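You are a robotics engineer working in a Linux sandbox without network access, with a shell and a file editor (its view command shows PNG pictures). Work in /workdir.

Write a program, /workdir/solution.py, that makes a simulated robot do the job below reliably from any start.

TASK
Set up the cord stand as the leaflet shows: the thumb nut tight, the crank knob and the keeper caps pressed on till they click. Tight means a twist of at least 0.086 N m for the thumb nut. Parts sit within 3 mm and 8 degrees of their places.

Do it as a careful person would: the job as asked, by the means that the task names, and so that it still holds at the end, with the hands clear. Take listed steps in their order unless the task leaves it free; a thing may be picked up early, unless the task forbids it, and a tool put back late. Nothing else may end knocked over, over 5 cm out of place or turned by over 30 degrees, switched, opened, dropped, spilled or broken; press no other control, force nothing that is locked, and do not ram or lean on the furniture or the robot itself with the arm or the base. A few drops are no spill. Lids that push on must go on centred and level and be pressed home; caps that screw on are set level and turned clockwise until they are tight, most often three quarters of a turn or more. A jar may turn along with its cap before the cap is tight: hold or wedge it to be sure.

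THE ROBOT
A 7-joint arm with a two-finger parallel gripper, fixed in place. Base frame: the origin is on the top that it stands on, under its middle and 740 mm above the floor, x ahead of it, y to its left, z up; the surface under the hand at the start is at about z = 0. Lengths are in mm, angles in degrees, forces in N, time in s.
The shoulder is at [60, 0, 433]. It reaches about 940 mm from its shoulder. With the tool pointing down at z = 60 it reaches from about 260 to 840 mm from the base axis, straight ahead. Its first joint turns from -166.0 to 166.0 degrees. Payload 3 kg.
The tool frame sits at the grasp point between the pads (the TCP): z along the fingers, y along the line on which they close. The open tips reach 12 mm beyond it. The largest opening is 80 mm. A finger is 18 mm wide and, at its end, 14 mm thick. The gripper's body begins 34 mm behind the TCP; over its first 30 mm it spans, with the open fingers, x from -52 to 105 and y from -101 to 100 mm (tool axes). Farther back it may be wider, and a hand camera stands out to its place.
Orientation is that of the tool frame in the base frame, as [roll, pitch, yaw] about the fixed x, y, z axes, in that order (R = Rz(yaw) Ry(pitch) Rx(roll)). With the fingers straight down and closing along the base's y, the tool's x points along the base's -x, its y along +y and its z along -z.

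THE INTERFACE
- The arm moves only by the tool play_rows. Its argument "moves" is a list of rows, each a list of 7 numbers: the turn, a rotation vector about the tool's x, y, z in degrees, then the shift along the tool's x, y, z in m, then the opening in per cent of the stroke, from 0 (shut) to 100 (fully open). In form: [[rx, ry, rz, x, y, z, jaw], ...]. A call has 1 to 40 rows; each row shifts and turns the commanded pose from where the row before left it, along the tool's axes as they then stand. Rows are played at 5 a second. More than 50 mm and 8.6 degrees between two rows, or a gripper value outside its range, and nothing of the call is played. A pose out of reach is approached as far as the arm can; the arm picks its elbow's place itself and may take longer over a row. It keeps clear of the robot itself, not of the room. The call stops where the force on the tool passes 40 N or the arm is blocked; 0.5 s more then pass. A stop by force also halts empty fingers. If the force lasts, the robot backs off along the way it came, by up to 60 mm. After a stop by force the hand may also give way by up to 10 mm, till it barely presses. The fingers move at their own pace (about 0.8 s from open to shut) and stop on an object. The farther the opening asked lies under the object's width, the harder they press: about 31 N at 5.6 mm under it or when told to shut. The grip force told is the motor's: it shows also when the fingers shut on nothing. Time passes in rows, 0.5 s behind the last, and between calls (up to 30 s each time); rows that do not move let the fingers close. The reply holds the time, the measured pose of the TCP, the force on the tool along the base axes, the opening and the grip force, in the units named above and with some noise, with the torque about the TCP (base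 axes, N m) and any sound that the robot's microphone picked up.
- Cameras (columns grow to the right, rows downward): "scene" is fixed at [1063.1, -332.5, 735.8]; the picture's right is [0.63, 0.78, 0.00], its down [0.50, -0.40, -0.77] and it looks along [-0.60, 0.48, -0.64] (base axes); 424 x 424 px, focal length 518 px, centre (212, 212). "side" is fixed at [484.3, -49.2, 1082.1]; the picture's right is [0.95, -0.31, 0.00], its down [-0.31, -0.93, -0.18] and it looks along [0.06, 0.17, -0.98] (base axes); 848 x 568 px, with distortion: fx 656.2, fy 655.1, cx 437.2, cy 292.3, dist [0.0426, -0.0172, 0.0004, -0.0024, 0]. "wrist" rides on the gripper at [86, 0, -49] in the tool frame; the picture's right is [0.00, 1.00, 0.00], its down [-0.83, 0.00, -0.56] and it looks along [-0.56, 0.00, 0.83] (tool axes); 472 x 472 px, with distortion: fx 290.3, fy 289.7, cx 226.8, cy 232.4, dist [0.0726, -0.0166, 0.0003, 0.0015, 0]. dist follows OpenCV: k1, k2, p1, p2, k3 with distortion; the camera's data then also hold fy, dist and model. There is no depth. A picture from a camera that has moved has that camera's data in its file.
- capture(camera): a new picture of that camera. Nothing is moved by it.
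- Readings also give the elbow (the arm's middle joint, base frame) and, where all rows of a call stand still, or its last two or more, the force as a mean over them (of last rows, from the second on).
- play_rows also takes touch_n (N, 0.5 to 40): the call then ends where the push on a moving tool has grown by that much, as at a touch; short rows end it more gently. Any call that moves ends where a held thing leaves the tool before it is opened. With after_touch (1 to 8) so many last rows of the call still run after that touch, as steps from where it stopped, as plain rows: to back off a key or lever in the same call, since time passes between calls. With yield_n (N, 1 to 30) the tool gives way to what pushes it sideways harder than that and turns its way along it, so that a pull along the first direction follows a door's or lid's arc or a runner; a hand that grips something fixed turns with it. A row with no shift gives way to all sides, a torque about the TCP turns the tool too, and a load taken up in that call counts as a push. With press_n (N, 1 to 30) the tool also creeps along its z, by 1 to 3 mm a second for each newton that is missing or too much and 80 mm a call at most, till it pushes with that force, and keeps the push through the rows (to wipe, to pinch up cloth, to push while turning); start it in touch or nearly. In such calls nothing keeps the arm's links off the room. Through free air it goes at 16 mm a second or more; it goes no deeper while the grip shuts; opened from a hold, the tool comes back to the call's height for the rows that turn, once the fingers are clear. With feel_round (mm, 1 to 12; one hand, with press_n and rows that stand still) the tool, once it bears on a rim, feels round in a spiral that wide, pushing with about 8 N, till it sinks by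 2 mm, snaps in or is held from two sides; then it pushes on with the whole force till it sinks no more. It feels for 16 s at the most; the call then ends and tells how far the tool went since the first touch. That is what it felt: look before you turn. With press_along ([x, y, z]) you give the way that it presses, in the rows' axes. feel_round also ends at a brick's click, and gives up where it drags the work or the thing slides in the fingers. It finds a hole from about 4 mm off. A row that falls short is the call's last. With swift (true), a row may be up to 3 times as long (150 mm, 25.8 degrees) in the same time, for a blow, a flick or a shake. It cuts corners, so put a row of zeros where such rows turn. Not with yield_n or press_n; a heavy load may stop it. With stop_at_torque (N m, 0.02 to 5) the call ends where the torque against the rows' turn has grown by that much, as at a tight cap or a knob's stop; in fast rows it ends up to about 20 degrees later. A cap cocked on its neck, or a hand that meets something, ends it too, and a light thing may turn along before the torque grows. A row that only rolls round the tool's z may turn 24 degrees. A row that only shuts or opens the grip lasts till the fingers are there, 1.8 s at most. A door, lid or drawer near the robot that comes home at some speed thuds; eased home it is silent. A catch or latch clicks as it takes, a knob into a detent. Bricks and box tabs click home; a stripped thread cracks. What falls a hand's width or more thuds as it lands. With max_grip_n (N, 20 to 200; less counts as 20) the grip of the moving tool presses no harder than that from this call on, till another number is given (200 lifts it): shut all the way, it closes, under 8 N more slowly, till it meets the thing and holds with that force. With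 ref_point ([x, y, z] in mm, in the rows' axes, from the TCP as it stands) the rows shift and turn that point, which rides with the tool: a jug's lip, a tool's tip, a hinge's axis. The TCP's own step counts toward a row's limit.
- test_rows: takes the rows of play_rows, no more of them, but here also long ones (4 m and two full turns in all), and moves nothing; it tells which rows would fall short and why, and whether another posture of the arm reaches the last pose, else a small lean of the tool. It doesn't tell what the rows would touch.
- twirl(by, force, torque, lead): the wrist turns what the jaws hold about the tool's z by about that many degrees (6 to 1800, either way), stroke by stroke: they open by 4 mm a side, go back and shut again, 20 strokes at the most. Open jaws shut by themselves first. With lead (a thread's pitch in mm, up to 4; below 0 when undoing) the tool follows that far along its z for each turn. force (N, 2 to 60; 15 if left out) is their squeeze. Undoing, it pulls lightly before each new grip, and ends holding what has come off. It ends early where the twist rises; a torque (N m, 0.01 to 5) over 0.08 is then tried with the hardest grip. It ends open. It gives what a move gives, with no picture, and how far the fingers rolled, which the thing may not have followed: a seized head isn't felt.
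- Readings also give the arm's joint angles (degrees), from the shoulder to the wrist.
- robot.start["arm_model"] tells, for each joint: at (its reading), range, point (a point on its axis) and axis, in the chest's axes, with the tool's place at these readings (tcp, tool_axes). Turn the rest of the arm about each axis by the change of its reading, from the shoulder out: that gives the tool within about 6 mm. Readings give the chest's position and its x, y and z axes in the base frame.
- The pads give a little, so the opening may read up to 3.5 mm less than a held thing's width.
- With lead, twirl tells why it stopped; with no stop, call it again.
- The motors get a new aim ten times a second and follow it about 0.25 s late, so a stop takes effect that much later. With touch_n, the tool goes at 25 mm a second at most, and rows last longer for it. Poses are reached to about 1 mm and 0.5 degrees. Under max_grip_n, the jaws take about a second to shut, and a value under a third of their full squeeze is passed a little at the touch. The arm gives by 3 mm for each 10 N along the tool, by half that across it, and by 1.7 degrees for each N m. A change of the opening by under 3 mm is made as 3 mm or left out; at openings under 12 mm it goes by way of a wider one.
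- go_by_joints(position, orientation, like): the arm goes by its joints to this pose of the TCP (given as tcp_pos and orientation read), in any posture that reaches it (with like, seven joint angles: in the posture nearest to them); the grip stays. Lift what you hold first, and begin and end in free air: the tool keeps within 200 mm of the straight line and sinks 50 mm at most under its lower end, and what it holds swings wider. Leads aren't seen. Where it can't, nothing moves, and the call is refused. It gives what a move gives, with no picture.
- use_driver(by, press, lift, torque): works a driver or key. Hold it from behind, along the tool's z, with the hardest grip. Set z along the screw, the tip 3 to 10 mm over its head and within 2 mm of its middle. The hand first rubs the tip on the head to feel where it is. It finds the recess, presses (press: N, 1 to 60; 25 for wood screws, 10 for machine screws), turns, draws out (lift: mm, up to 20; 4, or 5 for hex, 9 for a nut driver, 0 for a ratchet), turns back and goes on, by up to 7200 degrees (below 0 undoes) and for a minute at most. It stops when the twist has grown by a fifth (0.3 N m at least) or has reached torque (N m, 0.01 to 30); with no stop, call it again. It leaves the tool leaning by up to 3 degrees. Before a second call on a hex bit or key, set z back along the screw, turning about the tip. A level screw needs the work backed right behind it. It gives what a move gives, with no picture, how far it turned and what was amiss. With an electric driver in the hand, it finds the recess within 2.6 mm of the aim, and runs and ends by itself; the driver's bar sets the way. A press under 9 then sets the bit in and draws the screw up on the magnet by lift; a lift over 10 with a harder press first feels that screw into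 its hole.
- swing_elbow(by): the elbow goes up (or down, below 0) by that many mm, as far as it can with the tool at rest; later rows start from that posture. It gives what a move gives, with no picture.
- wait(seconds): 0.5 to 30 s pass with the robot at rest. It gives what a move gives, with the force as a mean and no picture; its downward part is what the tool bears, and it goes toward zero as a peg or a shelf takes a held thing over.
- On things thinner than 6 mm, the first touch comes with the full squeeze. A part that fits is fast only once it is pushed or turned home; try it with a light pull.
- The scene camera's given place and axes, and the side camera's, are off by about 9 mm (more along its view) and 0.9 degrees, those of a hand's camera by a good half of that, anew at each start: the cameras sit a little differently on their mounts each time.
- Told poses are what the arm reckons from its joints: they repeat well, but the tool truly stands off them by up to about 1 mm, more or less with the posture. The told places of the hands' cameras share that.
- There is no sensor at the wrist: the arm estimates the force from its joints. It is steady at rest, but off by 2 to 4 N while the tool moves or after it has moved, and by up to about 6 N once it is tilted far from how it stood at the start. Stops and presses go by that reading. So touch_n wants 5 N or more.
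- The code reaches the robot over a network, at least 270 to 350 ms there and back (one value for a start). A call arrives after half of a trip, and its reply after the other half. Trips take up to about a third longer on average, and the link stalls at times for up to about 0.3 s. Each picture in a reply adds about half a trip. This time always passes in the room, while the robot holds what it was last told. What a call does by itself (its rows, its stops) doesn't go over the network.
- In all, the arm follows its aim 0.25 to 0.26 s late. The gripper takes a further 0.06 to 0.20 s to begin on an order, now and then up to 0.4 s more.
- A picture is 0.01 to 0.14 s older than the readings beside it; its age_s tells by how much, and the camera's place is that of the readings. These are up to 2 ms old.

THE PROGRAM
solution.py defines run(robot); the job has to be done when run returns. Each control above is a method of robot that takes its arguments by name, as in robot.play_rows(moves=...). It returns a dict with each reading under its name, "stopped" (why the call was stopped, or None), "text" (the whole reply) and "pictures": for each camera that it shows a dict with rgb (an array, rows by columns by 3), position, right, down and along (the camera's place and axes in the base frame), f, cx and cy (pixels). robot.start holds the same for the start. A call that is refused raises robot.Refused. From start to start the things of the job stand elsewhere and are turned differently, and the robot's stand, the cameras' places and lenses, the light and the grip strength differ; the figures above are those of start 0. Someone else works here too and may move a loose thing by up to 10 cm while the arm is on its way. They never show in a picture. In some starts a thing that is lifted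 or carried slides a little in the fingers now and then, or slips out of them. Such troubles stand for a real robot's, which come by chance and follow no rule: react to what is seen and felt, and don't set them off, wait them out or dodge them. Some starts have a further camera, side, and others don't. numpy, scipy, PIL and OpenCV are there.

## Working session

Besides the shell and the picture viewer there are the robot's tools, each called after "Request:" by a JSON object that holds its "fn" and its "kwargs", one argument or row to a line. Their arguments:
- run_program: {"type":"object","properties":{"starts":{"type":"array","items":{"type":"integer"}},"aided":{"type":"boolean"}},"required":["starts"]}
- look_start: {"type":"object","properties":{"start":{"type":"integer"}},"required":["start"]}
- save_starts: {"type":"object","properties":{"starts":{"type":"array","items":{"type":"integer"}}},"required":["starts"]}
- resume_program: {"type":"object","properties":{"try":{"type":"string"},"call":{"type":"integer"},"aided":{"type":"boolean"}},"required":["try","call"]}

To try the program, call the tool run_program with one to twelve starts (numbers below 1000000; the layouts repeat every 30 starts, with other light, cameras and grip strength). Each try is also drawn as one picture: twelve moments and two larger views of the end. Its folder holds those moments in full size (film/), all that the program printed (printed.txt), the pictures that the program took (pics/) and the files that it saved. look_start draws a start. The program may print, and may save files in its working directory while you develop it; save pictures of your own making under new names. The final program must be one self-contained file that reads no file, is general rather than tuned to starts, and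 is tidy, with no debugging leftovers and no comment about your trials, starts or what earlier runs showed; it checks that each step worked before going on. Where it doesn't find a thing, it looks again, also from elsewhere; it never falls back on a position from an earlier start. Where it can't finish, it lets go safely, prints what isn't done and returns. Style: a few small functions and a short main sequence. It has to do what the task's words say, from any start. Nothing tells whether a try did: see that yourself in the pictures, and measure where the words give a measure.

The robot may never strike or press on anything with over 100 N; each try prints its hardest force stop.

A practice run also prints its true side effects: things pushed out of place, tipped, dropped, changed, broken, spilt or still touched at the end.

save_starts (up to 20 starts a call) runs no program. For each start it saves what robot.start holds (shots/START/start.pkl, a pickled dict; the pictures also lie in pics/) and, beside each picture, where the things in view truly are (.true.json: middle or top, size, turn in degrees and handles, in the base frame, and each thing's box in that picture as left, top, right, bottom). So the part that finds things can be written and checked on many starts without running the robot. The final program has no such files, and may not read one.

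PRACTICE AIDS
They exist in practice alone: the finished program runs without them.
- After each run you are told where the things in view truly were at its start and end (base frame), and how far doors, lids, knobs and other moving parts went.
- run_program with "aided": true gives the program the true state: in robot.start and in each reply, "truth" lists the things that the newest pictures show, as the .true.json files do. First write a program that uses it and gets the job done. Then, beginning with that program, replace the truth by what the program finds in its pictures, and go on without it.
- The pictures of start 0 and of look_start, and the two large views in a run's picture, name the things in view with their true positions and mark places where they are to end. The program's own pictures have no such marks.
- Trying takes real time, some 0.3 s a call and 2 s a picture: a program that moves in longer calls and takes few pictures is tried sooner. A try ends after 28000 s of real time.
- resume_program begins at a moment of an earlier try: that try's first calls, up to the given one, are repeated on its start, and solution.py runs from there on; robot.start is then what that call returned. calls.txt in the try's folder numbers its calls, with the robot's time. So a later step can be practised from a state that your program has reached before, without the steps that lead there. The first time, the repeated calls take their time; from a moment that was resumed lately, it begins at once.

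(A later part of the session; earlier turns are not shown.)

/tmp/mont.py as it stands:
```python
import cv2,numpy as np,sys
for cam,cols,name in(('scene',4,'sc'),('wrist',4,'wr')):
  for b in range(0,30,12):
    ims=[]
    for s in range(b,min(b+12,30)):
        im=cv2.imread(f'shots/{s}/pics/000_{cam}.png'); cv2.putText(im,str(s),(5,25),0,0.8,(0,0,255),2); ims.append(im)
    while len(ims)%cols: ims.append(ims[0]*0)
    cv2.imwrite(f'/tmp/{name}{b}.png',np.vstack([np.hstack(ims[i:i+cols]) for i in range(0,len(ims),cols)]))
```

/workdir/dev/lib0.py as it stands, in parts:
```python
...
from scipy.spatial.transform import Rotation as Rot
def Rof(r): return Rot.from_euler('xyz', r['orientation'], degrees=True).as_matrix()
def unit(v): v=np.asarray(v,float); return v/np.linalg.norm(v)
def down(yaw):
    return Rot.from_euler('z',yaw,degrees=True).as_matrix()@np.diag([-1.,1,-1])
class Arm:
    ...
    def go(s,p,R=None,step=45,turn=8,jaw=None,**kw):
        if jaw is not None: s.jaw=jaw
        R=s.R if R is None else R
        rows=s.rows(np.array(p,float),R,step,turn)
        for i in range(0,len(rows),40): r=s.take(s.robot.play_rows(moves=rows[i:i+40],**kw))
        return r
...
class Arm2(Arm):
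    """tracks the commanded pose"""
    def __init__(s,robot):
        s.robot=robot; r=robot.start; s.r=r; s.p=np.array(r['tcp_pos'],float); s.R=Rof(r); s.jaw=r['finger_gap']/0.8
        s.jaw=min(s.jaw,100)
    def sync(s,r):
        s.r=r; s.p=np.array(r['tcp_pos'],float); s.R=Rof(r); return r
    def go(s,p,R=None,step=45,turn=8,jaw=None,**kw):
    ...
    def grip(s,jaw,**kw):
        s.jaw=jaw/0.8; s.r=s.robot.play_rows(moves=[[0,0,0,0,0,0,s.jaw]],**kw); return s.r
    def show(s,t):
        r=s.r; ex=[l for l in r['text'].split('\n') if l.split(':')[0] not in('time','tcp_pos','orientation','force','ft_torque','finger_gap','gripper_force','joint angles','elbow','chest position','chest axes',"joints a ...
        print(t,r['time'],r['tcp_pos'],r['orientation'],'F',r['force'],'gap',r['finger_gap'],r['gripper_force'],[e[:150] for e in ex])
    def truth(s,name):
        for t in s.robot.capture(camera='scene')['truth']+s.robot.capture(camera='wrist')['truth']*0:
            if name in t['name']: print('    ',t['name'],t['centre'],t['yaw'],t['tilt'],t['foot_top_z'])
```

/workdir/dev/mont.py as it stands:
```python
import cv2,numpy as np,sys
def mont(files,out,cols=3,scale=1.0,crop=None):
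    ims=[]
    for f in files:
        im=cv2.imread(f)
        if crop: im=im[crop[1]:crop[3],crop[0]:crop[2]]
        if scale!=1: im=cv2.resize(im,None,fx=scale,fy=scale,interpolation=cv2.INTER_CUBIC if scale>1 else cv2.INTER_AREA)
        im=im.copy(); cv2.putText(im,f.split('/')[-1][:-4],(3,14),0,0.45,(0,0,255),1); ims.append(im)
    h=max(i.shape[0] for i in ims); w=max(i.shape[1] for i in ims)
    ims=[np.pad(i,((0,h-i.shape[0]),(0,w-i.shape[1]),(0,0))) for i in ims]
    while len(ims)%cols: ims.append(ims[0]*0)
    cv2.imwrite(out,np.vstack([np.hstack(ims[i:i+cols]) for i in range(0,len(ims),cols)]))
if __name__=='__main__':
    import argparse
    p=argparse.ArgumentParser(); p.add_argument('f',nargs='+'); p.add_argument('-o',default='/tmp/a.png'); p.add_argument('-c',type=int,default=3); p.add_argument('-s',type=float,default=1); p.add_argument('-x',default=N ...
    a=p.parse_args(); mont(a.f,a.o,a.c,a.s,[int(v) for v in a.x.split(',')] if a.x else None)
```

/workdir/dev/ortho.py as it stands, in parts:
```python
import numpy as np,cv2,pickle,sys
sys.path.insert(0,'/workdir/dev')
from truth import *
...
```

Request:
{"fn": "run_program", "kwargs": {
  "starts": [0],
  "aided": true
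}}

```text
start 0: the program ran to its end; ended at 108 s after 83 calls; force stops 0; side effects: none; picture: runs/007_start0/film.png
truly, at the start (base frame, mm): cord spool middle [211.0, 374.0, 33.0], turned -57.0 degrees; guide eye middle [245.0, 220.0, 33.0], turned 90.0 degrees; tension disc middle [683.0, 215.0, 19.0], turned 0.0 degrees; cord spool middle [411.0, 372.0, 33.0], turned 13.0 degrees; guide eye middle [315.0, 220.0, 33.0], turned 90.0 degrees; tension disc middle [738.0, 215.0, 19.0], turned 0.0 degrees; tension spring middle [813.0, 108.0, 5.0], turned -159.0 degrees; measuring wheel middle [700.0, 338.0, 21.0], turned 167.0 degrees; pinch roller middle [776.0, 62.0, 7.0], turned -99.0 degrees; thumb nut middle [493.0, 63.0, 7.0], turned 144.0 degrees; crank knob middle [792.0, 183.0, 17.0], turned 135.0 degrees; keeper cap middle [203.0, 121.0, 17.0], turned 10.0 degrees; keeper cap middle [290.0, 57.0, 8.0], turned -156.0 degrees; keeper cap middle [574.0, 51.0, 8.0], turned 3.0 degrees; cord stand leaflet middle [482.0, 513.0, 133.0], turned 2.0 degrees; cord stand base middle [505.0, 235.0, 51.0], turned 0.0 degrees
truly, at the end (base frame, mm): cord spool middle [211.0, 374.0, 33.0], turned -57.0 degrees; guide eye middle [465.0, 206.0, 47.0], turned 180.0 degrees; tension disc middle [507.0, 236.0, 52.0], turned 0.0 degrees; cord spool middle [411.0, 373.0, 33.0], turned 13.0 degrees; guide eye middle [465.0, 266.0, 47.0], turned -180.0 degrees; tension disc middle [507.0, 236.0, 58.0], turned 2.0 degrees; tension spring middle [813.0, 108.0, 5.0], turned -159.0 degrees; measuring wheel middle [700.0, 338.0, 21.0], turned 167.0 degrees; pinch roller middle [776.0, 62.0, 7.0], turned -99.0 degrees; thumb nut middle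 [493.0, 63.0, 7.0], turned 144.0 degrees; crank knob middle [792.0, 183.0, 17.0], turned 135.0 degrees; keeper cap middle [203.0, 121.0, 17.0], turned 10.0 degrees; keeper cap middle [290.0, 57.0, 8.0], turned -156.0 degrees; keeper cap middle [574.0, 51.0, 8.0], turned 3.0 degrees; cord stand base middle [505.0, 235.0, 51.0], turned 0.0 degrees; cord stand parts board middle [505.0, 235.0, 10.0], turned 0.0 degrees
ded pose now lies on the row's line, as far along as the tool got"]
     guide eye [465.0, 206.0, 47.0] 180.0 0 [23.0, 70.0]
     guide eye [465.0, 266.0, 47.0] -180.0 0 [23.0, 70.0]
     guide eye [465.0, 206.0, 47.0] 180.0 0 [23.0, 70.0]
     guide eye [465.0, 266.0, 47.0] -180.0 0 [23.0, 70.0]
at disc 65.9 [683.8, 215.1, 24.7] [179.9, 0.0, 180.0] F [-0.5, 0.7, 0.4] gap 43.7 0.2 []
shut 67.7 [683.8, 215.1, 24.7] [179.9, 0.0, 180.0] F [-0.4, 0.8, 0.6] gap 29.1 31.3 ['mean force: [-0.48, 0.7, 0.38]']
lifted 70.1 [683.0, 214.8, 129.9] [179.9, 0.0, 180.0] F [-0.5, 2.0, -2.0] gap 29.1 30.9 []
     tension disc [683.0, 215.0, 124.0] 0.0 1 [121.0, 127.0]
     tension disc [738.0, 215.0, 19.0] 0.0 0 [16.0, 22.0]
hover 74.2 [508.0, 235.3, 107.8] [179.9, 0.0, 180.0] F [0.1, 0.8, 0.3] gap 29.1 30.8 []
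     tension disc [507.0, 236.0, 102.0] 0.0 1 [99.0, 105.0]
     tension disc [738.0, 215.0, 19.0] 0.0 0 [16.0, 22.0]
touch 81.7 [507.9, 235.4, 58.7] [179.7, 0.3, 179.9] F [-1.3, 0.6, 3.5] gap 29.1 31.1 ["stopped in row 27: the force on the tool changed by as much as was asked; the commanded pose now lies on the row's line, as far along as the tool got"]
     tension disc [507.0, 236.0, 53.0] 0.0 1 [50.0, 56.0]
     tension disc [738.0, 215.0, 19.0] 0.0 0 [16.0, 22.0]
     tension disc [507.0, 236.0, 52.0] 0.0 0 [49.0, 55.0]
     tension disc [738.0, 215.0, 19.0] 0.0 0 [16.0, 22.0]
at disc 91.5 [737.6, 215.0, 24.5] [-179.9, -0.2, 180.0] F [-0.7, 0.6, 0.4] gap 44.0 0.1 []
shut 93.3 [737.6, 214.9, 24.5] [-179.9, -0.2, 180.0] F [-0.7, 0.6, 0.3] gap 29.1 31.2 ['mean force: [-0.77, 0.61, 0.17]']
lifted 95.7 [737.8, 215.1, 128.8] [-179.9, -0.3, 180.0] F [-0.3, 1.1, -1.2] gap 29.1 31.0 []
     tension disc [507.0, 236.0, 52.0] 0.0 0 [49.0, 55.0]
     tension disc [738.0, 216.0, 123.0] 0.0 0 [120.0, 126.0]
hover 100.3 [508.3, 234.8, 107.7] [180.0, -0.2, 180.0] F [-0.3, 0.7, 0.6] gap 29.1 30.8 []
     tension disc [507.0, 236.0, 52.0] 0.0 0 [49.0, 55.0]
     tension disc [509.0, 235.0, 102.0] 0.0 0 [99.0, 105.0]
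touch 103.1 [507.8, 235.0, 101.3] [180.0, -0.3, 180.0] F [-0.3, 1.9, 0.9] gap 29.1 31.3 ["stopped in row 5: the force on the tool changed by as much as was asked; the commanded pose now lies on the row's line, as far along as the tool got"]
     tension disc [507.0, 236.0, 52.0] 0.0 0 [49.0, 55.0]
     tension disc [508.0, 235.0, 96.0] 0.0 1 [92.0, 99.0]
     tension disc [507.0, 236.0, 52.0] 0.0 0 [49.0, 55.0]
     tension disc [507.0, 236.0, 58.0] 2.0 0 [55.0, 61.0]
```

```bash
cd /workdir; D=$(ls -d runs/* | tail -1); cut -c1-300 $D/printed.txt; python3 dev/mont.py $(ls $D/pics/*wrist.png | sed -n '2,5p;14,17p') -c 4 -s 1.5 -x 80,170,380,472
```

```text
at eye 6.5 [314.6, 220.0, 47.1] [-179.9, -0.1, -180.0] F [-0.2, 1.2, 1.2] gap 24.5 0.0 []
shut 7.9 [314.6, 220.0, 47.3] [180.0, -0.1, -180.0] F [0.0, 1.1, 1.3] gap 7.8 30.8 ['mean force: [-0.05, 1.04, 1.26]']
lifted 10.0 [314.6, 219.6, 129.9] [180.0, -0.1, -180.0] F [-0.7, 0.6, -1.7] gap 7.8 31.0 []
     guide eye [245.0, 220.0, 33.0] 90.0 0 [9.0, 56.0]
     guide eye [315.0, 220.0, 115.0] 90.0 0 [91.0, 138.0]
hover 15.8 [465.6, 265.1, 81.4] [-179.8, 0.0, -89.8] F [-0.4, 0.6, -0.1] gap 7.8 31.1 []
     guide eye [245.0, 220.0, 33.0] 90.0 0 [9.0, 56.0]
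     guide eye [465.0, 266.0, 67.0] -180.0 0 [43.0, 90.0]
touch 18.6 [465.2, 264.9, 74.7] [-179.9, 0.0, -89.8] F [-0.4, 0.7, 0.5] gap 7.8 31.0 ["stopped in row 5: the force on the tool changed by as much as was asked; the commanded pose now lies on the row's line, as far along as the tool got"]
     guide eye [245.0, 220.0, 33.0] 90.0 0 [9.0, 56.0]
     guide eye [465.0, 266.0, 60.0] -180.0 0 [36.0, 83.0]
push 24.8 [465.2, 264.7, 61.2] [-179.9, 0.0, -89.8] F [-0.3, -0.8, 2.0] gap 7.8 31.2 ["stopped in row 22: the force on the tool changed by as much as was asked; the commanded pose now lies on the row's line, as far along as the tool got"]
     guide eye [245.0, 220.0, 33.0] 90.0 0 [9.0, 56.0]
     guide eye [465.0, 266.0, 47.0] -180.0 0 [23.0, 70.0]
     guide eye [245.0, 220.0, 33.0] 90.0 0 [9.0, 56.0]
     guide eye [465.0, 266.0, 47.0] -180.0 0 [23.0, 70.0]
at eye 35.7 [244.9, 220.4, 50.9] [-180.0, -0.2, 179.9] F [0.2, -0.9, 0.1] gap 23.9 0.1 ["out of reach, approached as far as the arm can: row 4 (row 4: the arm would meet the robot's body; short by 3.0 mm and 0.0 degrees)"]
shut 37.2 [244.9, 220.3, 51.0] [-180.0, -0.2, 179.9] F [0.3, -1.6, 0.4] gap 7.8 30.6 ['mean force: [0.28, -1.3, 0.29]']
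lifted 39.3 [244.2, 220.1, 129.7] [179.9, -0.2, 179.9] F [0.6, 1.3, -1.3] gap 7.8 30.9 []
     guide eye [245.0, 220.0, 111.0] 90.0 0 [88.0, 135.0]
     guide eye [465.0, 266.0, 47.0] -180.0 0 [23.0, 70.0]
hover 45.2 [464.8, 205.2, 82.1] [180.0, -0.1, -90.0] F [-0.1, 0.5, 0.2] gap 7.8 30.9 []
     guide eye [465.0, 206.0, 64.0] 180.0 0 [41.0, 88.0]
     guide eye [465.0, 266.0, 47.0] -180.0 0 [23.0, 70.0]
touch 48.1 [465.8, 205.3, 78.7] [180.0, -0.1, -90.0] F [0.1, -0.2, 0.6] gap 7.8 31.1 ["stopped in row 5: the force on the tool changed by as much as was asked; the commanded pose now lies on the row's line, as far along as the tool got"]
     guide eye [466.0, 206.0, 60.0] 180.0 0 [37.0, 84.0]
     guide eye [465.0, 266.0, 47.0] -180.0 0 [23.0, 70.0]
push 54.3 [465.0, 205.0, 64.7] [180.0, -0.1, -90.0] F [-0.5, -1.4, 3.0] gap 7.8 30.7 ["stopped in row 22: the force on the tool changed by as much as was asked; the commanded pose now lies on the row's line, as far along as the tool got"]
     guide eye [465.0, 206.0, 47.0] 180.0 0 [23.0, 70.0]
     guide eye [465.0, 266.0, 47.0] -180.0 0 [23.0, 70.0]
     guide eye [465.0, 206.0, 47.0] 180.0 0 [23.0, 70.0]
     guide eye [465.0, 266.0, 47.0] -180.0 0 [23.0, 70.0]
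at disc 65.9 [683.8, 215.1, 24.7] [179.9, 0.0, 180.0] F [-0.5, 0.7, 0.4] gap 43.7 0.2 []
shut 67.7 [683.8, 215.1, 24.7] [179.9, 0.0, 180.0] F [-0.4, 0.8, 0.6] gap 29.1 31.3 ['mean force: [-0.48, 0.7, 0.38]']
lifted 70.1 [683.0, 214.8, 129.9] [179.9, 0.0, 180.0] F [-0.5, 2.0, -2.0] gap 29.1 30.9 []
     tension disc [683.0, 215.0, 124.0] 0.0 1 [121.0, 127.0]
     tension disc [738.0, 215.0, 19.0] 0.0 0 [16.0, 22.0]
hover 74.2 [508.0, 235.3, 107.8] [179.9, 0.0, 180.0] F [0.1, 0.8, 0.3] gap 29.1 30.8 []
     tension disc [507.0, 236.0, 102.0] 0.0 1 [99.0, 105.0]
     tension disc [738.0, 215.0, 19.0] 0.0 0 [16.0, 22.0]
touch 81.7 [507.9, 235.4, 58.7] [179.7, 0.3, 179.9] F [-1.3, 0.6, 3.5] gap 29.1 31.1 ["stopped in row 27: the force on the tool changed by as much as was asked; the commanded pose now lies on the row's line, as far along as the tool got"]
     tension disc [507.0, 236.0, 53.0] 0.0 1 [50.0, 56.0]
     tension disc [738.0, 215.0, 19.0] 0.0 0 [16.0, 22.0]
     tension disc [507.0, 236.0, 52.0] 0.0 0 [49.0, 55.0]
     tension disc [738.0, 215.0, 19.0] 0.0 0 [16.0, 22.0]
at disc 91.5 [737.6, 215.0, 24.5] [-179.9, -0.2, 180.0] F [-0.7, 0.6, 0.4] gap 44.0 0.1 []
shut 93.3 [737.6, 214.9, 24.5] [-179.9, -0.2, 180.0] F [-0.7, 0.6, 0.3] gap 29.1 31.2 ['mean force: [-0.77, 0.61, 0.17]']
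lifted 95.7 [737.8, 215.1, 128.8] [-179.9, -0.3, 180.0] F [-0.3, 1.1, -1.2] gap 29.1 31.0 []
     tension disc [507.0, 236.0, 52.0] 0.0 0 [49.0, 55.0]
     tension disc [738.0, 216.0, 123.0] 0.0 0 [120.0, 126.0]
hover 100.3 [508.3, 234.8, 107.7] [180.0, -0.2, 180.0] F [-0.3, 0.7, 0.6] gap 29.1 30.8 []
     tension disc [507.0, 236.0, 52.0] 0.0 0 [49.0, 55.0]
     tension disc [509.0, 235.0, 102.0] 0.0 0 [99.0, 105.0]
touch 103.1 [507.8, 235.0, 101.3] [180.0, -0.3, 180.0] F [-0.3, 1.9, 0.9] gap 29.1 31.3 ["stopped in row 5: the force on the tool changed by as much as was asked; the commanded pose now lies on the row's line, as far along as the tool got"]
     tension disc [507.0, 236.0, 52.0] 0.0 0 [49.0, 55.0]
     tension disc [508.0, 235.0, 96.0] 0.0 1 [92.0, 99.0]
     tension disc [507.0, 236.0, 52.0] 0.0 0 [49.0, 55.0]
     tension disc [507.0, 236.0, 58.0] 2.0 0 [55.0, 61.0]
```

```bash
cd /workdir; cat >> dev/lib0.py <<'E'
import builtins
_log=[None]
def print(*a):
    if _log[0] is None: _log[0]=open('log.txt','w')
    builtins.print(*a,file=_log[0],flush=True)
def _show(s,t):
    r=s.r; ex=[l for l in r['text'].split('\n') if l.split(':')[0] not in('time','tcp_pos','orientation','force','ft_torque','finger_gap','gripper_force','joint angles','elbow','chest position','chest axes',"joints allow a turn about the tool's z of",'mean force')]
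    print(t,r['time'],r['tcp_pos'],r['orientation'],'F',r['force'],'gap',r['finger_gap'],r['gripper_force'],[e.replace('the force on the tool changed by as much as was asked; the commanded pose now lies on the row\'s line, as far along as the tool got','TOUCH')[:400] for e in ex])
Arm2.show=_show
def _truth(s,name,near=True):
    T=[t for t in s.robot.capture(camera='scene')['truth'] if name in t['name']]
    T.sort(key=lambda t:np.linalg.norm(np.array(t['centre'])-s.p))
    for t in T[:1]: print('    ',t['name'],t['centre'],t['yaw'],t['tilt'],t['foot_top_z'])
Arm2.truth=_truth
E
cat > solution.py <<'E'
import sys,os
sys.path.insert(0,'/workdir/dev')
from lib0 import *
from lib0 import print
def W(x,y,z): return np.array([495-x,-285-y,z*1.])
def run(robot):
    a=Arm2(robot); Y=-20
    def pick(n,x,y,z,w,yaw=Y):
        a.go(W(x,y,150),down(yaw),jaw=min(w+14,80)); a.go(W(x,y,z+40)); robot.capture(camera='wrist')
        a.go(W(x,y,z),step=8); a.show('at '+n); a.grip(0); a.show('shut')
        a.go(W(x,y,160),step=15); a.truth(n); robot.capture(camera='wrist')
    def put(n,x,y,z0,z1,f=6,yaw=Y):
        a.go(W(x,y,160),down(yaw)); a.go(W(x,y,z0),step=15); a.show('hover'); a.truth(n); robot.capture(camera='wrist')
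        a.go(W(x,y,z1),step=2,touch_n=f); a.show('touch'); a.truth(n)
    def leave(n,w):
        a.grip(min(w+10,80)); a.go(a.p*[1,1,0]+[0,0,160]); a.truth(n)
    a.go([400,-100,250],down(Y))
    for x in(178,233):
        pick('disc',x,-20,25,30,0); put('disc',2,0,108,55,12,0); leave('disc',30)
    pick('spring',242,-65,25,12,0); put('spring',2,0,114,70); leave('spring',12)
    pick('nut',-20,-197,14,25); put('nut',2,0,112,80); robot.capture(camera='wrist')
    for i in range(6):
        r=robot.twirl(by=720,force=15,torque=0.12,lead=1.0); a.sync(r); a.jaw=r['finger_gap']/.8; a.show('twirl'); a.truth('nut'); robot.capture(camera='wrist')
        if 'twist' in r['text'] and i>1: break
    leave('nut',25)
    pick('roller',367,-14,14,24); put('roller',80,-34,86,55); leave('roller',24)
    pick('wheel',206,102,34,22,-40); put('wheel',80,20,116,60,yaw=-40); leave('wheel',22)
    pick('spool',-175,60,56,51); put('spool',-98,38,145,60); leave('spool',51)
    for x,y,tx,ty,z in((121,-171,80,20,84),(-270,-236,-98,38,91)):
        pick('cap',x,y,14,20); put('cap',tx,ty,z+20,z-5)
        for f in(12,20,30):
            a.go(W(tx,ty,z-5),step=1,touch_n=f); a.show(f'press {f}'); a.truth('cap')
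        leave('cap',20)
    robot.capture(camera='wrist')
E
```

```text
(no output)
```

Request:
{"fn": "run_program", "kwargs": {
  "starts": [25],
  "aided": true
}}

```text
start 25: the program ran to its end; ended at 401 s after 180 calls; force stops 2, the hardest at 50 N; side effects: none; picture: runs/008_start25/film.png
truly, at the start (base frame, mm): cord spool middle [763.0, -350.0, 37.0], turned 180.0 degrees; guide eye middle [755.0, -270.0, 33.0], turned -90.0 degrees; tension disc middle [317.0, -265.0, 19.0], turned 180.0 degrees; cord spool middle [670.0, -345.0, 37.0], turned 81.0 degrees; guide eye middle [685.0, -270.0, 33.0], turned -90.0 degrees; tension disc middle [262.0, -265.0, 19.0], turned 180.0 degrees; tension spring middle [253.0, -220.0, 17.0], turned -45.0 degrees; measuring wheel middle [289.0, -387.0, 21.0], turned 67.0 degrees; pinch roller middle [128.0, -271.0, 7.0], turned 15.0 degrees; thumb nut middle [515.0, -88.0, 7.0], turned -137.0 degrees; crank knob middle [253.0, -183.0, 17.0], turned -126.0 degrees; keeper cap middle [799.0, -172.0, 17.0], turned 45.0 degrees; keeper cap middle [765.0, -49.0, 8.0], turned 129.0 degrees; keeper cap middle [374.0, -114.0, 8.0], turned -21.0 degrees; cord stand base middle [495.0, -285.0, 51.0], turned 180.0 degrees; cord stand parts board middle [495.0, -285.0, 10.0], turned 180.0 degrees
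truly, at the end (base frame, mm): cord spool middle [763.0, -350.0, 37.0], turned 180.0 degrees; guide eye middle [755.0, -270.0, 33.0], turned -90.0 degrees; tension disc middle [493.0, -285.0, 52.0], turned 180.0 degrees; cord spool middle [593.0, -323.0, 51.0], turned 81.0 degrees; guide eye middle [685.0, -270.0, 33.0], turned -90.0 degrees; tension disc middle [493.0, -285.0, 58.0], turned -180.0 degrees; tension spring middle [492.0, -285.0, 69.0], turned -65.0 degrees; measuring wheel middle [277.0, -401.0, 21.0], turned 67.0 degrees; pinch roller middle [415.0, -251.0, 56.0], turned 15.0 degrees; thumb nut middle [493.0, -285.0, 83.0], turned -150.0 degrees; crank knob middle [256.0, -190.0, 17.0], turned -71.0 degrees; keeper cap middle [799.0, -172.0, 17.0], turned 45.0 degrees; keeper cap middle [593.0, -323.0, 88.0], turned 129.0 degrees; keeper cap middle [415.0, -305.0, 81.0], turned -21.0 degrees; cord stand base middle [495.0, -285.0, 51.0], turned 180.0 degrees; cord stand parts board middle [495.0, -285.0, 10.0], turned 180.0 degrees
```

```bash
cd /workdir; D=$(ls -d runs/* | tail -1); cut -c1-600 $D/log.txt; ls $D/pics/*wrist.png | wc -l
```

```text
at disc 7.3 [317.4, -264.7, 24.5] [-180.0, 0.0, -180.0] F [0.2, 1.7, -1.4] gap 44.0 0.0 []
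shut 9.0 [317.4, -264.7, 24.5] [-180.0, 0.0, -180.0] F [0.1, 1.6, -1.2] gap 29.0 39.9 []
     tension disc [317.0, -265.0, 154.0] 180.0 1 [151.0, 157.0]
hover 16.0 [493.4, -285.2, 107.9] [-180.0, 0.0, -180.0] F [1.8, -0.9, -0.5] gap 29.0 40.3 []
     tension disc [493.0, -285.0, 102.0] -180.0 1 [99.0, 106.0]
touch 23.1 [493.3, -285.5, 59.1] [-180.0, 0.0, -180.0] F [-1.1, -0.4, -0.8] gap 29.0 40.3 ['stops so far: 1, the hardest at 40 N', 'stopped in row 27: the force on the tool passed its limit at 40 N (the readings are from after the stop); the commanded pose is now the measured one']
     tension disc [493.0, -285.0, 53.0] -180.0 1 [50.0, 57.0]
     tension disc [493.0, -285.0, 52.0] 180.0 0 [49.0, 55.0]
at disc 32.2 [262.1, -264.8, 24.2] [-180.0, -0.1, 180.0] F [-0.2, -0.5, -1.4] gap 44.0 0.1 ['stops so far: 1, the hardest at 40 N']
shut 33.7 [262.2, -264.8, 24.3] [-180.0, 0.0, 180.0] F [-0.5, -0.1, -1.4] gap 29.0 40.1 ['stops so far: 1, the hardest at 40 N']
     tension disc [262.0, -264.0, 154.0] -180.0 0 [151.0, 157.0]
hover 41.1 [493.6, -285.5, 108.7] [-180.0, 0.0, 180.0] F [0.5, 0.0, -0.6] gap 29.0 40.0 ['stops so far: 1, the hardest at 40 N']
     tension disc [493.0, -285.0, 102.0] 180.0 0 [99.0, 106.0]
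touch 47.8 [494.0, -285.5, 66.7] [179.9, 0.0, 180.0] F [-0.1, 0.4, 0.1] gap 29.0 40.0 ['stops so far: 1, the hardest at 40 N', 'stopped in row 24: TOUCH']
     tension disc [493.0, -286.0, 61.0] -180.0 0 [58.0, 64.0]
     tension disc [493.0, -285.0, 58.0] -180.0 0 [55.0, 61.0]
at spring 57.2 [255.8, -225.5, 31.6] [-179.9, 0.2, 179.9] F [5.2, -10.7, 16.7] gap 24.7 0.0 ['stops so far: 1, the hardest at 40 N']
shut 58.4 [253.5, -221.1, 27.5] [-179.6, 0.4, 179.8] F [-0.4, -0.5, 10.4] gap 10.6 39.7 ['stops so far: 1, the hardest at 40 N']
     tension spring [250.0, -218.0, 147.0] -44.0 0 [139.0, 155.0]
hover 65.6 [492.2, -284.4, 112.1] [-179.8, 0.1, 160.2] F [-1.5, 0.4, -1.2] gap 10.6 40.0 ['stops so far: 1, the hardest at 40 N']
     tension spring [491.0, -284.0, 103.0] -64.0 0 [95.0, 111.0]
touch 69.6 [493.2, -284.8, 95.0] [-179.8, 0.1, 160.2] F [0.9, -3.0, -1.3] gap 10.6 40.5 ['stops so far: 1, the hardest at 40 N', 'stopped in row 11: TOUCH']
     tension spring [491.0, -284.0, 85.0] -64.0 0 [77.0, 93.0]
     tension spring [492.0, -285.0, 69.0] -65.0 0 [61.0, 77.0]
at nut 78.7 [515.6, -88.0, 14.8] [-180.0, -0.1, 159.9] F [0.5, 1.6, -0.9] gap 38.6 0.2 ['stops so far: 1, the hardest at 40 N']
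shut 79.9 [515.2, -87.9, 14.2] [-180.0, -0.1, 159.9] F [0.5, 0.0, -1.2] gap 23.7 40.5 ['stops so far: 1, the hardest at 40 N']
     thumb nut [514.0, -88.0, 152.0] -137.0 0 [146.0, 159.0]
hover 87.1 [493.2, -284.8, 111.9] [-180.0, -0.1, 159.9] F [-1.5, -1.1, -0.9] gap 23.7 40.1 ['stops so far: 1, the hardest at 40 N']
     thumb nut [492.0, -285.0, 104.0] -137.0 0 [98.0, 111.0]
touch 90.7 [493.0, -285.1, 97.4] [-180.0, -0.1, 159.9] F [0.7, 0.1, -0.1] gap 23.8 39.6 ['stops so far: 1, the hardest at 40 N', 'stopped in row 9: TOUCH']
     thumb nut [493.0, -285.0, 89.0] -136.0 0 [83.0, 96.0]
twirl 141.9 [492.9, -284.9, 94.5] [-179.7, -0.3, 159.4] F [-0.3, 0.5, -2.0] gap 38.0 0.0 ['stops so far: 1, the hardest at 40 N', 'fingers rolled: 720.0', 'strokes: 6']
     thumb nut [493.0, -285.0, 87.0] -135.0 0 [81.0, 94.0]
twirl 194.6 [493.2, -285.3, 94.0] [-179.4, -0.2, 159.4] F [-0.8, -0.5, -2.6] gap 37.6 0.2 ['stops so far: 1, the hardest at 40 N', 'fingers rolled: 720.0', 'strokes: 6']
     thumb nut [493.0, -285.0, 85.0] -126.0 0 [79.0, 92.0]
twirl 247.2 [492.4, -284.8, 91.3] [-178.9, -0.2, 158.4] F [-0.8, 0.4, -1.0] gap 37.6 0.1 ['stops so far: 1, the hardest at 40 N', 'fingers rolled: 720.0', 'strokes: 6']
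     thumb nut [493.0, -285.0, 83.0] -126.0 0 [77.0, 90.0]
twirl 261.0 [492.4, -284.7, 91.1] [-179.1, 0.4, 134.7] F [0.2, -0.3, -1.6] gap 37.6 0.1 ['stops so far: 1, the hardest at 40 N', 'fingers rolled: 12.0', 'strokes: 2', 'stopped: the twist at the wrist rose to the torque asked for']
     thumb nut [493.0, -285.0, 83.0] -150.0 0 [77.0, 90.0]
     thumb nut [493.0, -285.0, 83.0] -150.0 0 [77.0, 90.0]
at roller 272.0 [128.3, -271.4, 13.7] [-180.0, 0.0, 160.1] F [-0.1, 0.6, 0.0] gap 37.6 0.2 ['stops so far: 1, the hardest at 40 N']
shut 273.2 [128.3, -271.4, 14.1] [-179.9, 0.0, 160.1] F [0.1, 0.4, 0.7] gap 23.0 39.8 ['stops so far: 1, the hardest at 40 N']
     pinch roller [128.0, -272.0, 153.0] 15.0 0 [146.0, 160.0]
hover 282.0 [415.1, -251.2, 86.3] [-179.9, 0.0, 160.1] F [1.0, -0.1, -0.9] gap 22.9 39.9 ['stops so far: 1, the hardest at 40 N']
     pinch roller [415.0, -251.0, 79.0] 15.0 0 [72.0, 86.0]
touch 286.8 [414.8, -250.8, 63.4] [-180.0, 0.0, 160.1] F [-0.2, 0.0, 0.1] gap 22.9 40.7 ['stops so far: 1, the hardest at 40 N', 'stopped in row 15: TOUCH']
     pinch roller [415.0, -251.0, 56.0] 15.0 0 [49.0, 63.0]
     pinch roller [415.0, -251.0, 56.0] 15.0 0 [49.0, 63.0]
at wheel 295.7 [289.0, -387.9, 44.7] [178.8, -0.1, 140.2] F [-5.1, 7.6, 29.3] gap 37.3 1.7 ['stops so far: 1, the hardest at 40 N']
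shut 297.0 [295.5, -381.7, 44.3] [177.9, -0.6, 140.6] F [2.8, 1.4, 4.6] gap 25.2 0.1 ['stops so far: 2, the hardest at 50 N', 'stopped in row 1: the force on the tool passed its limit at 50 N (the readings are from after the stop); the commanded pose is now the measured one']
     measuring wheel [277.0, -401.0, 21.0] 67.0 0 [9.0, 33.0]
hover 303.8 [417.5, -301.7, 123.7] [178.0, -0.4, 140.6] F [-1.0, -1.5, -1.6] gap 0.0 27.5 ['stops so far: 2, the hardest at 50 N']
     measuring wheel [277.0, -401.0, 21.0] 67.0 0 [9.0, 33.0]
touch 308.7 [417.8, -301.5, 96.6] [178.0, -0.4, 140.6] F [-0.1, -0.2, -0.9] gap 0.0 27.1 ['stops so far: 2, the hardest at 50 N', 'stopped in row 16: TOUCH']
     measuring wheel [277.0, -401.0, 21.0] 67.0 0 [9.0, 33.0]
     measuring wheel [277.0, -401.0, 21.0] 67.0 0 [9.0, 33.0]
at spool 318.1 [669.9, -344.7, 56.6] [179.9, 0.0, 160.1] F [-0.4, 0.6, -2.7] gap 65.0 0.0 ['stops so far: 2, the hardest at 50 N']
shut 320.0 [669.8, -344.7, 56.1] [179.8, 0.0, 160.1] F [-2.4, 0.7, -1.8] gap 49.8 39.8 ['stops so far: 2, the hardest at 50 N']
     cord spool [670.0, -345.0, 140.0] 81.0 0 [113.0, 168.0]
hover 325.6 [593.2, -322.7, 145.0] [179.9, 0.0, 160.2] F [-0.2, 2.1, -1.7] gap 49.8 39.5 ['stops so far: 2, the hardest at 50 N']
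     cord spool [593.0, -323.0, 125.0] 81.0 0 [98.0, 153.0]
touch 335.2 [592.7, -323.3, 69.8] [179.9, 0.0, 160.1] F [-1.0, -0.8, -1.0] gap 49.8 39.9 ['stops so far: 2, the hardest at 50 N', 'stopped in row 39: TOUCH']
     cord spool [593.0, -323.0, 51.0] 81.0 0 [23.0, 78.0]
     cord spool [593.0, -323.0, 51.0] 81.0 0 [23.0, 78.0]
at cap 344.7 [374.4, -113.8, 14.0] [179.9, 0.0, 160.1] F [0.2, 1.2, -1.4] gap 33.8 0.0 ['stops so far: 2, the hardest at 50 N']
shut 346.2 [374.5, -113.9, 14.3] [179.9, 0.0, 159.8] F [-0.4, -1.0, -1.4] gap 18.7 39.8 ['stops so far: 2, the hardest at 50 N']
     keeper cap [374.0, -114.0, 154.0] -21.0 0 [146.0, 162.0]
hover 353.5 [415.3, -304.7, 103.4] [179.9, 0.0, 159.8] F [-0.7, -0.8, -1.0] gap 18.7 40.3 ['stops so far: 2, the hardest at 50 N']
     keeper cap [415.0, -305.0, 97.0] -21.0 0 [89.0, 105.0]
touch 357.6 [414.9, -305.2, 87.4] [179.9, 0.0, 159.8] F [-1.0, -2.0, -3.7] gap 18.7 39.9 ['heard: snap', 'stops so far: 2, the hardest at 50 N', 'stopped in row 11: TOUCH']
     keeper cap [415.0, -305.0, 81.0] -21.0 0 [73.0, 89.0]
press 12 360.2 [414.9, -305.2, 87.4] [179.9, 0.1, 159.8] F [-0.6, -1.2, -0.7] gap 18.7 39.7 ['stops so far: 2, the hardest at 50 N', 'stopped in row 7: TOUCH']
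     keeper cap [415.0, -305.0, 81.0] -21.0 0 [73.0, 89.0]
press 20 363.2 [414.9, -305.2, 87.4] [179.9, 0.1, 159.7] F [-0.4, -1.0, -2.0] gap 18.7 39.5 ['stops so far: 2, the hardest at 50 N', 'stopped in row 9: TOUCH']
     keeper cap [415.0, -305.0, 81.0] -21.0 0 [73.0, 89.0]
press 30 366.3 [414.9, -305.2, 87.3] [179.9, 0.2, 159.9] F [-5.7, 4.2, 20.2] gap 18.7 40.0 ['stops so far: 2, the hardest at 50 N']
     keeper cap [415.0, -305.0, 81.0] -21.0 0 [73.0, 89.0]
     keeper cap [415.0, -305.0, 81.0] -21.0 0 [73.0, 89.0]
at cap 376.7 [764.1, -48.4, 12.9] [-180.0, -0.2, 160.2] F [0.1, -0.9, -0.6] gap 33.7 0.1 ['stops so far: 2, the hardest at 50 N']
shut 378.1 [764.1, -48.3, 12.8] [-180.0, -0.2, 160.1] F [0.1, -0.9, -0.8] gap 18.9 40.1 ['stops so far: 2, the hardest at 50 N']
     keeper cap [765.0, -49.0, 154.0] 129.0 0 [146.0, 162.0]
hover 385.9 [593.3, -323.5, 110.0] [-180.0, -0.1, 160.1] F [1.5, 0.5, -1.8] gap 18.9 39.8 ['stops so far: 2, the hardest at 50 N']
     keeper cap [593.0, -324.0, 106.0] 129.0 0 [98.0, 114.0]
touch 389.7 [592.8, -323.1, 93.9] [-180.0, -0.2, 160.1] F [-0.8, 0.3, -1.5] gap 18.9 40.1 ['stops so far: 2, the hardest at 50 N', 'stopped in row 10: TOUCH']
     keeper cap [593.0, -323.0, 89.0] 129.0 0 [81.0, 97.0]
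press 12 392.4 [592.4, -323.0, 92.6] [-179.8, -0.3, 160.3] F [-3.8, 1.1, -3.6] gap 18.9 40.0 ['heard: snap', 'stops so far: 2, the hardest at 50 N', 'stopped in row 7: TOUCH']
     keeper cap [593.0, -323.0, 88.0] 129.0 0 [80.0, 96.0]
press 20 395.1 [592.5, -323.1, 92.5] [-180.0, -0.1, 160.3] F [-12.4, 6.0, 9.6] gap 18.9 40.0 ['stops so far: 2, the hardest at 50 N']
     keeper cap [593.0, -323.0, 88.0] 129.0 0 [80.0, 96.0]
press 30 396.8 [592.7, -323.1, 92.5] [-180.0, 0.0, 160.4] F [-14.6, 7.0, 14.3] gap 18.9 39.9 ['stops so far: 2, the hardest at 50 N']
     keeper cap [593.0, -323.0, 88.0] 129.0 1 [80.0, 96.0]
     keeper cap [593.0, -323.0, 88.0] 129.0 0 [80.0, 96.0]
34
```

```bash
cd /workdir; D=$(ls -d runs/* | tail -1); grep -n twirl $D/calls.txt; python3 dev/mont.py $(ls $D/pics/*wrist.png | sed -n '3,4p;9,10p;12,14p;18p;20,21p;26,27p;29,30p;34p') -c 5 -s 1.25 -x 80,170,380,472
cat > solution.py <<'E'
import sys,os
sys.path.insert(0,'/workdir/dev')
from lib0 import *
from lib0 import print
def W(x,y,z): return np.array([495-x,-285-y,z*1.])
def run(robot):
    a=Arm2(robot)
    a.show('start')
    for t in (0.12,0.12,0.16,0.2,0.25,0.3,0.4,0.5,0.7,1.0):
        r=robot.twirl(by=90,force=15,torque=t,lead=1.0); a.sync(r); a.jaw=r['finger_gap']/.8; a.show(f'twirl {t}'); a.truth('nut')
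    a.go(a.p+[0,0,80]); a.go([560,20,150],down(0))
    for lean in (55,60,65,70,75,80):
        R=down(0)@Rot.from_euler('y',lean,degrees=True).as_matrix()
        a.go([560,20,90],R,jaw=24)
        r=a.go([560,20,5],R,step=4,touch_n=6); a.show(f'lean {lean}'); print(r['joint angles'])
        a.go([560,20,90],R)
    a.go([700,20,150],down(0))
    for lean in (-20,-25,-30,-35,-40):
        R=down(0)@Rot.from_euler('y',lean,degrees=True).as_matrix()
        a.go([720,40,70],R,jaw=24)
        r=a.go([720,40,5],R,step=4,touch_n=6); a.show(f'lean {lean}'); print(r['joint angles'])
        a.go([720,40,70],R)
E
```

```text
68:68 141.9 s twirl
71:71 194.6 s twirl
74:74 247.2 s twirl
77:77 261.0 s twirl
```

View /tmp/a.png

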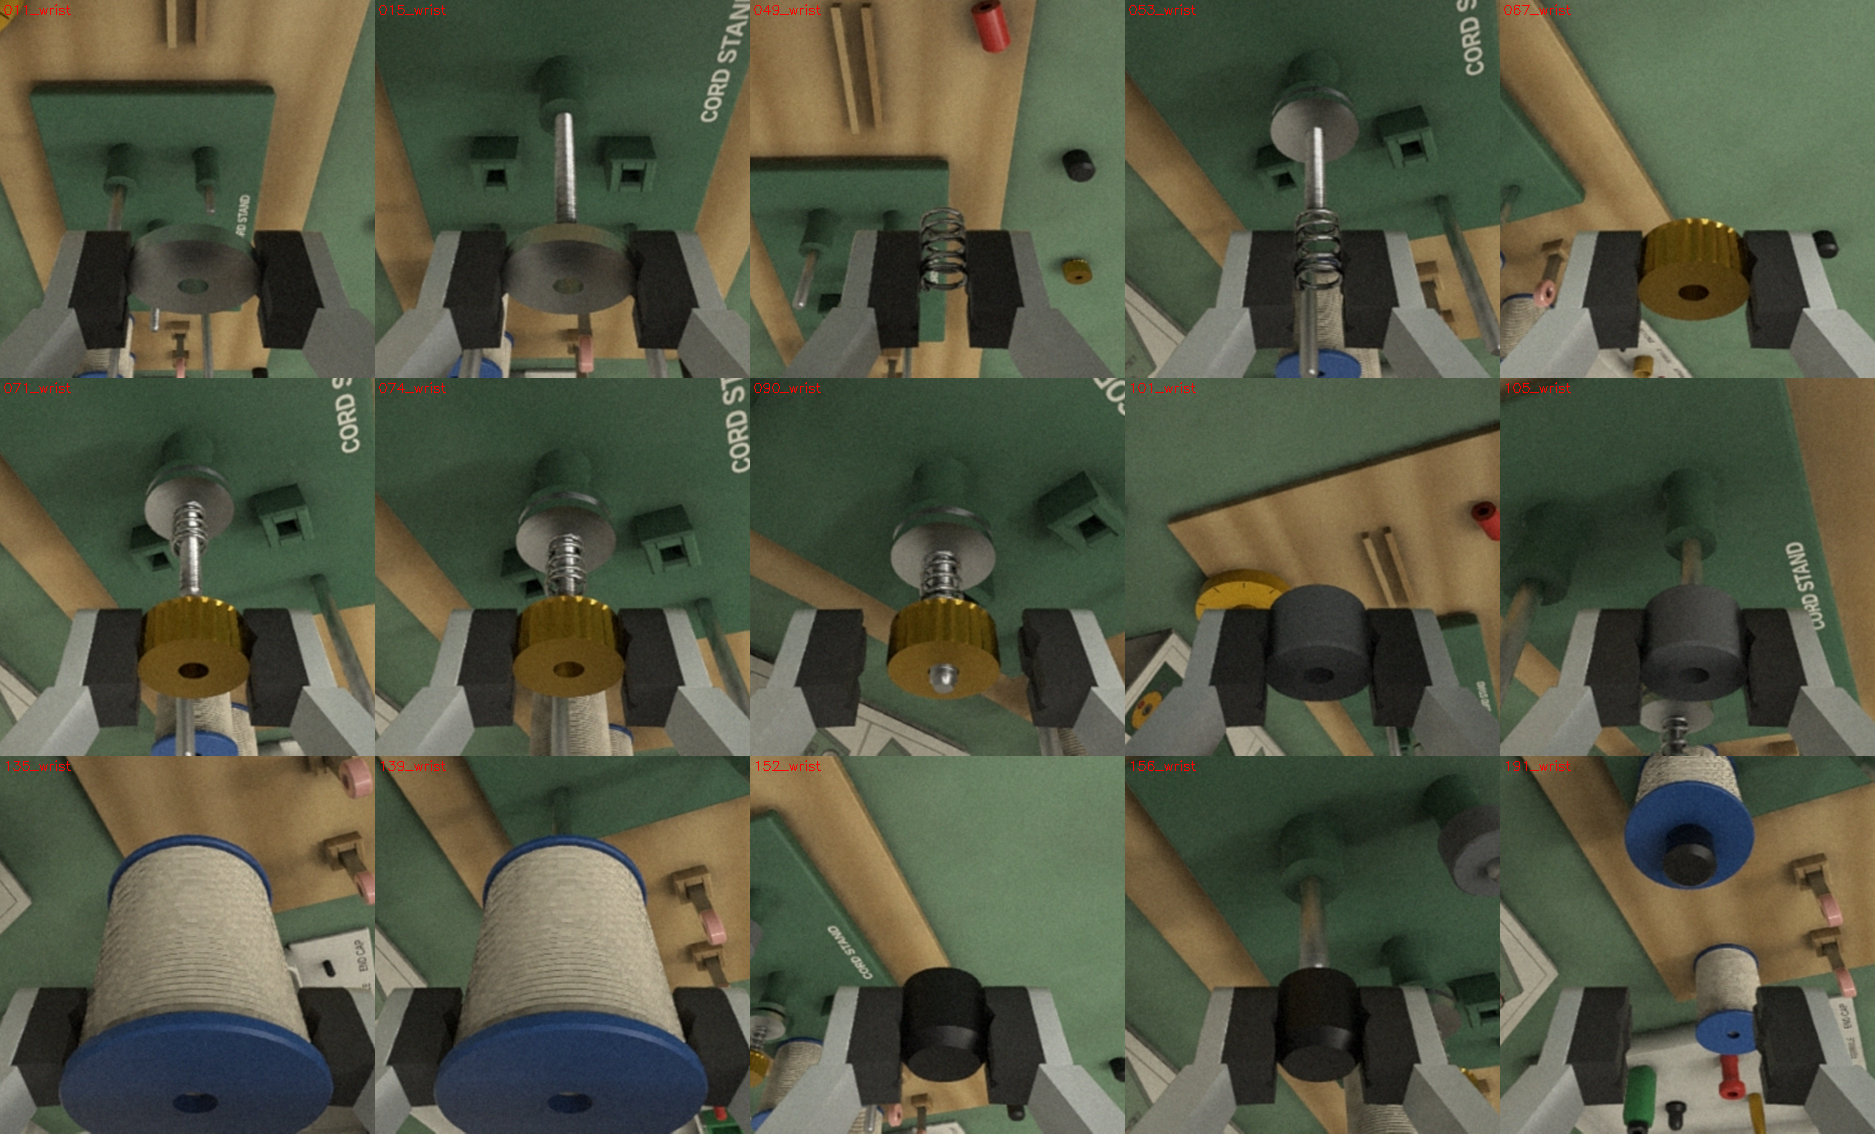

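Request:
{"fn": "resume_program", "kwargs": {
  "try": "008_start25",
  "call": 77,
  "aided": true
}}

```text
start 25: the program ran to its end; ended at 495 s after 56 calls; force stops 1, the hardest at 40 N; side effects: none; picture: runs/009_start25/film.png
truly, at the start (base frame, mm): cord spool middle [763.0, -350.0, 37.0], turned 180.0 degrees; guide eye middle [755.0, -270.0, 33.0], turned -90.0 degrees; tension disc middle [317.0, -265.0, 19.0], turned 180.0 degrees; cord spool middle [670.0, -345.0, 37.0], turned 81.0 degrees; guide eye middle [685.0, -270.0, 33.0], turned -90.0 degrees; tension disc middle [262.0, -265.0, 19.0], turned 180.0 degrees; tension spring middle [253.0, -220.0, 17.0], turned -45.0 degrees; measuring wheel middle [289.0, -387.0, 21.0], turned 67.0 degrees; pinch roller middle [128.0, -271.0, 7.0], turned 15.0 degrees; thumb nut middle [515.0, -88.0, 7.0], turned -137.0 degrees; crank knob middle [253.0, -183.0, 17.0], turned -126.0 degrees; keeper cap middle [799.0, -172.0, 17.0], turned 45.0 degrees; keeper cap middle [765.0, -49.0, 8.0], turned 129.0 degrees; keeper cap middle [374.0, -114.0, 8.0], turned -21.0 degrees; cord stand base middle [495.0, -285.0, 51.0], turned 180.0 degrees; cord stand parts board middle [495.0, -285.0, 10.0], turned 180.0 degrees
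truly, at the end (base frame, mm): cord spool middle [763.0, -350.0, 37.0], turned 180.0 degrees; guide eye middle [755.0, -270.0, 33.0], turned -90.0 degrees; tension disc middle [493.0, -285.0, 52.0], turned 180.0 degrees; cord spool middle [670.0, -345.0, 37.0], turned 81.0 degrees; guide eye middle [685.0, -270.0, 33.0], turned -90.0 degrees; tension disc middle [493.0, -285.0, 58.0], turned -180.0 degrees; tension spring middle [492.0, -285.0, 69.0], turned -65.0 degrees; measuring wheel middle [289.0, -387.0, 21.0], turned 67.0 degrees; pinch roller middle [128.0, -271.0, 7.0], turned 15.0 degrees; thumb nut middle [493.0, -285.0, 83.0], turned -168.0 degrees; crank knob middle [256.0, -189.0, 17.0], turned -71.0 degrees; keeper cap middle [799.0, -172.0, 17.0], turned 45.0 degrees; keeper cap middle [765.0, -49.0, 8.0], turned 129.0 degrees; keeper cap middle [374.0, -114.0, 8.0], turned -21.0 degrees; cord stand base middle [495.0, -285.0, 51.0], turned 180.0 degrees; cord stand parts board middle [495.0, -285.0, 10.0], turned 180.0 degrees
```

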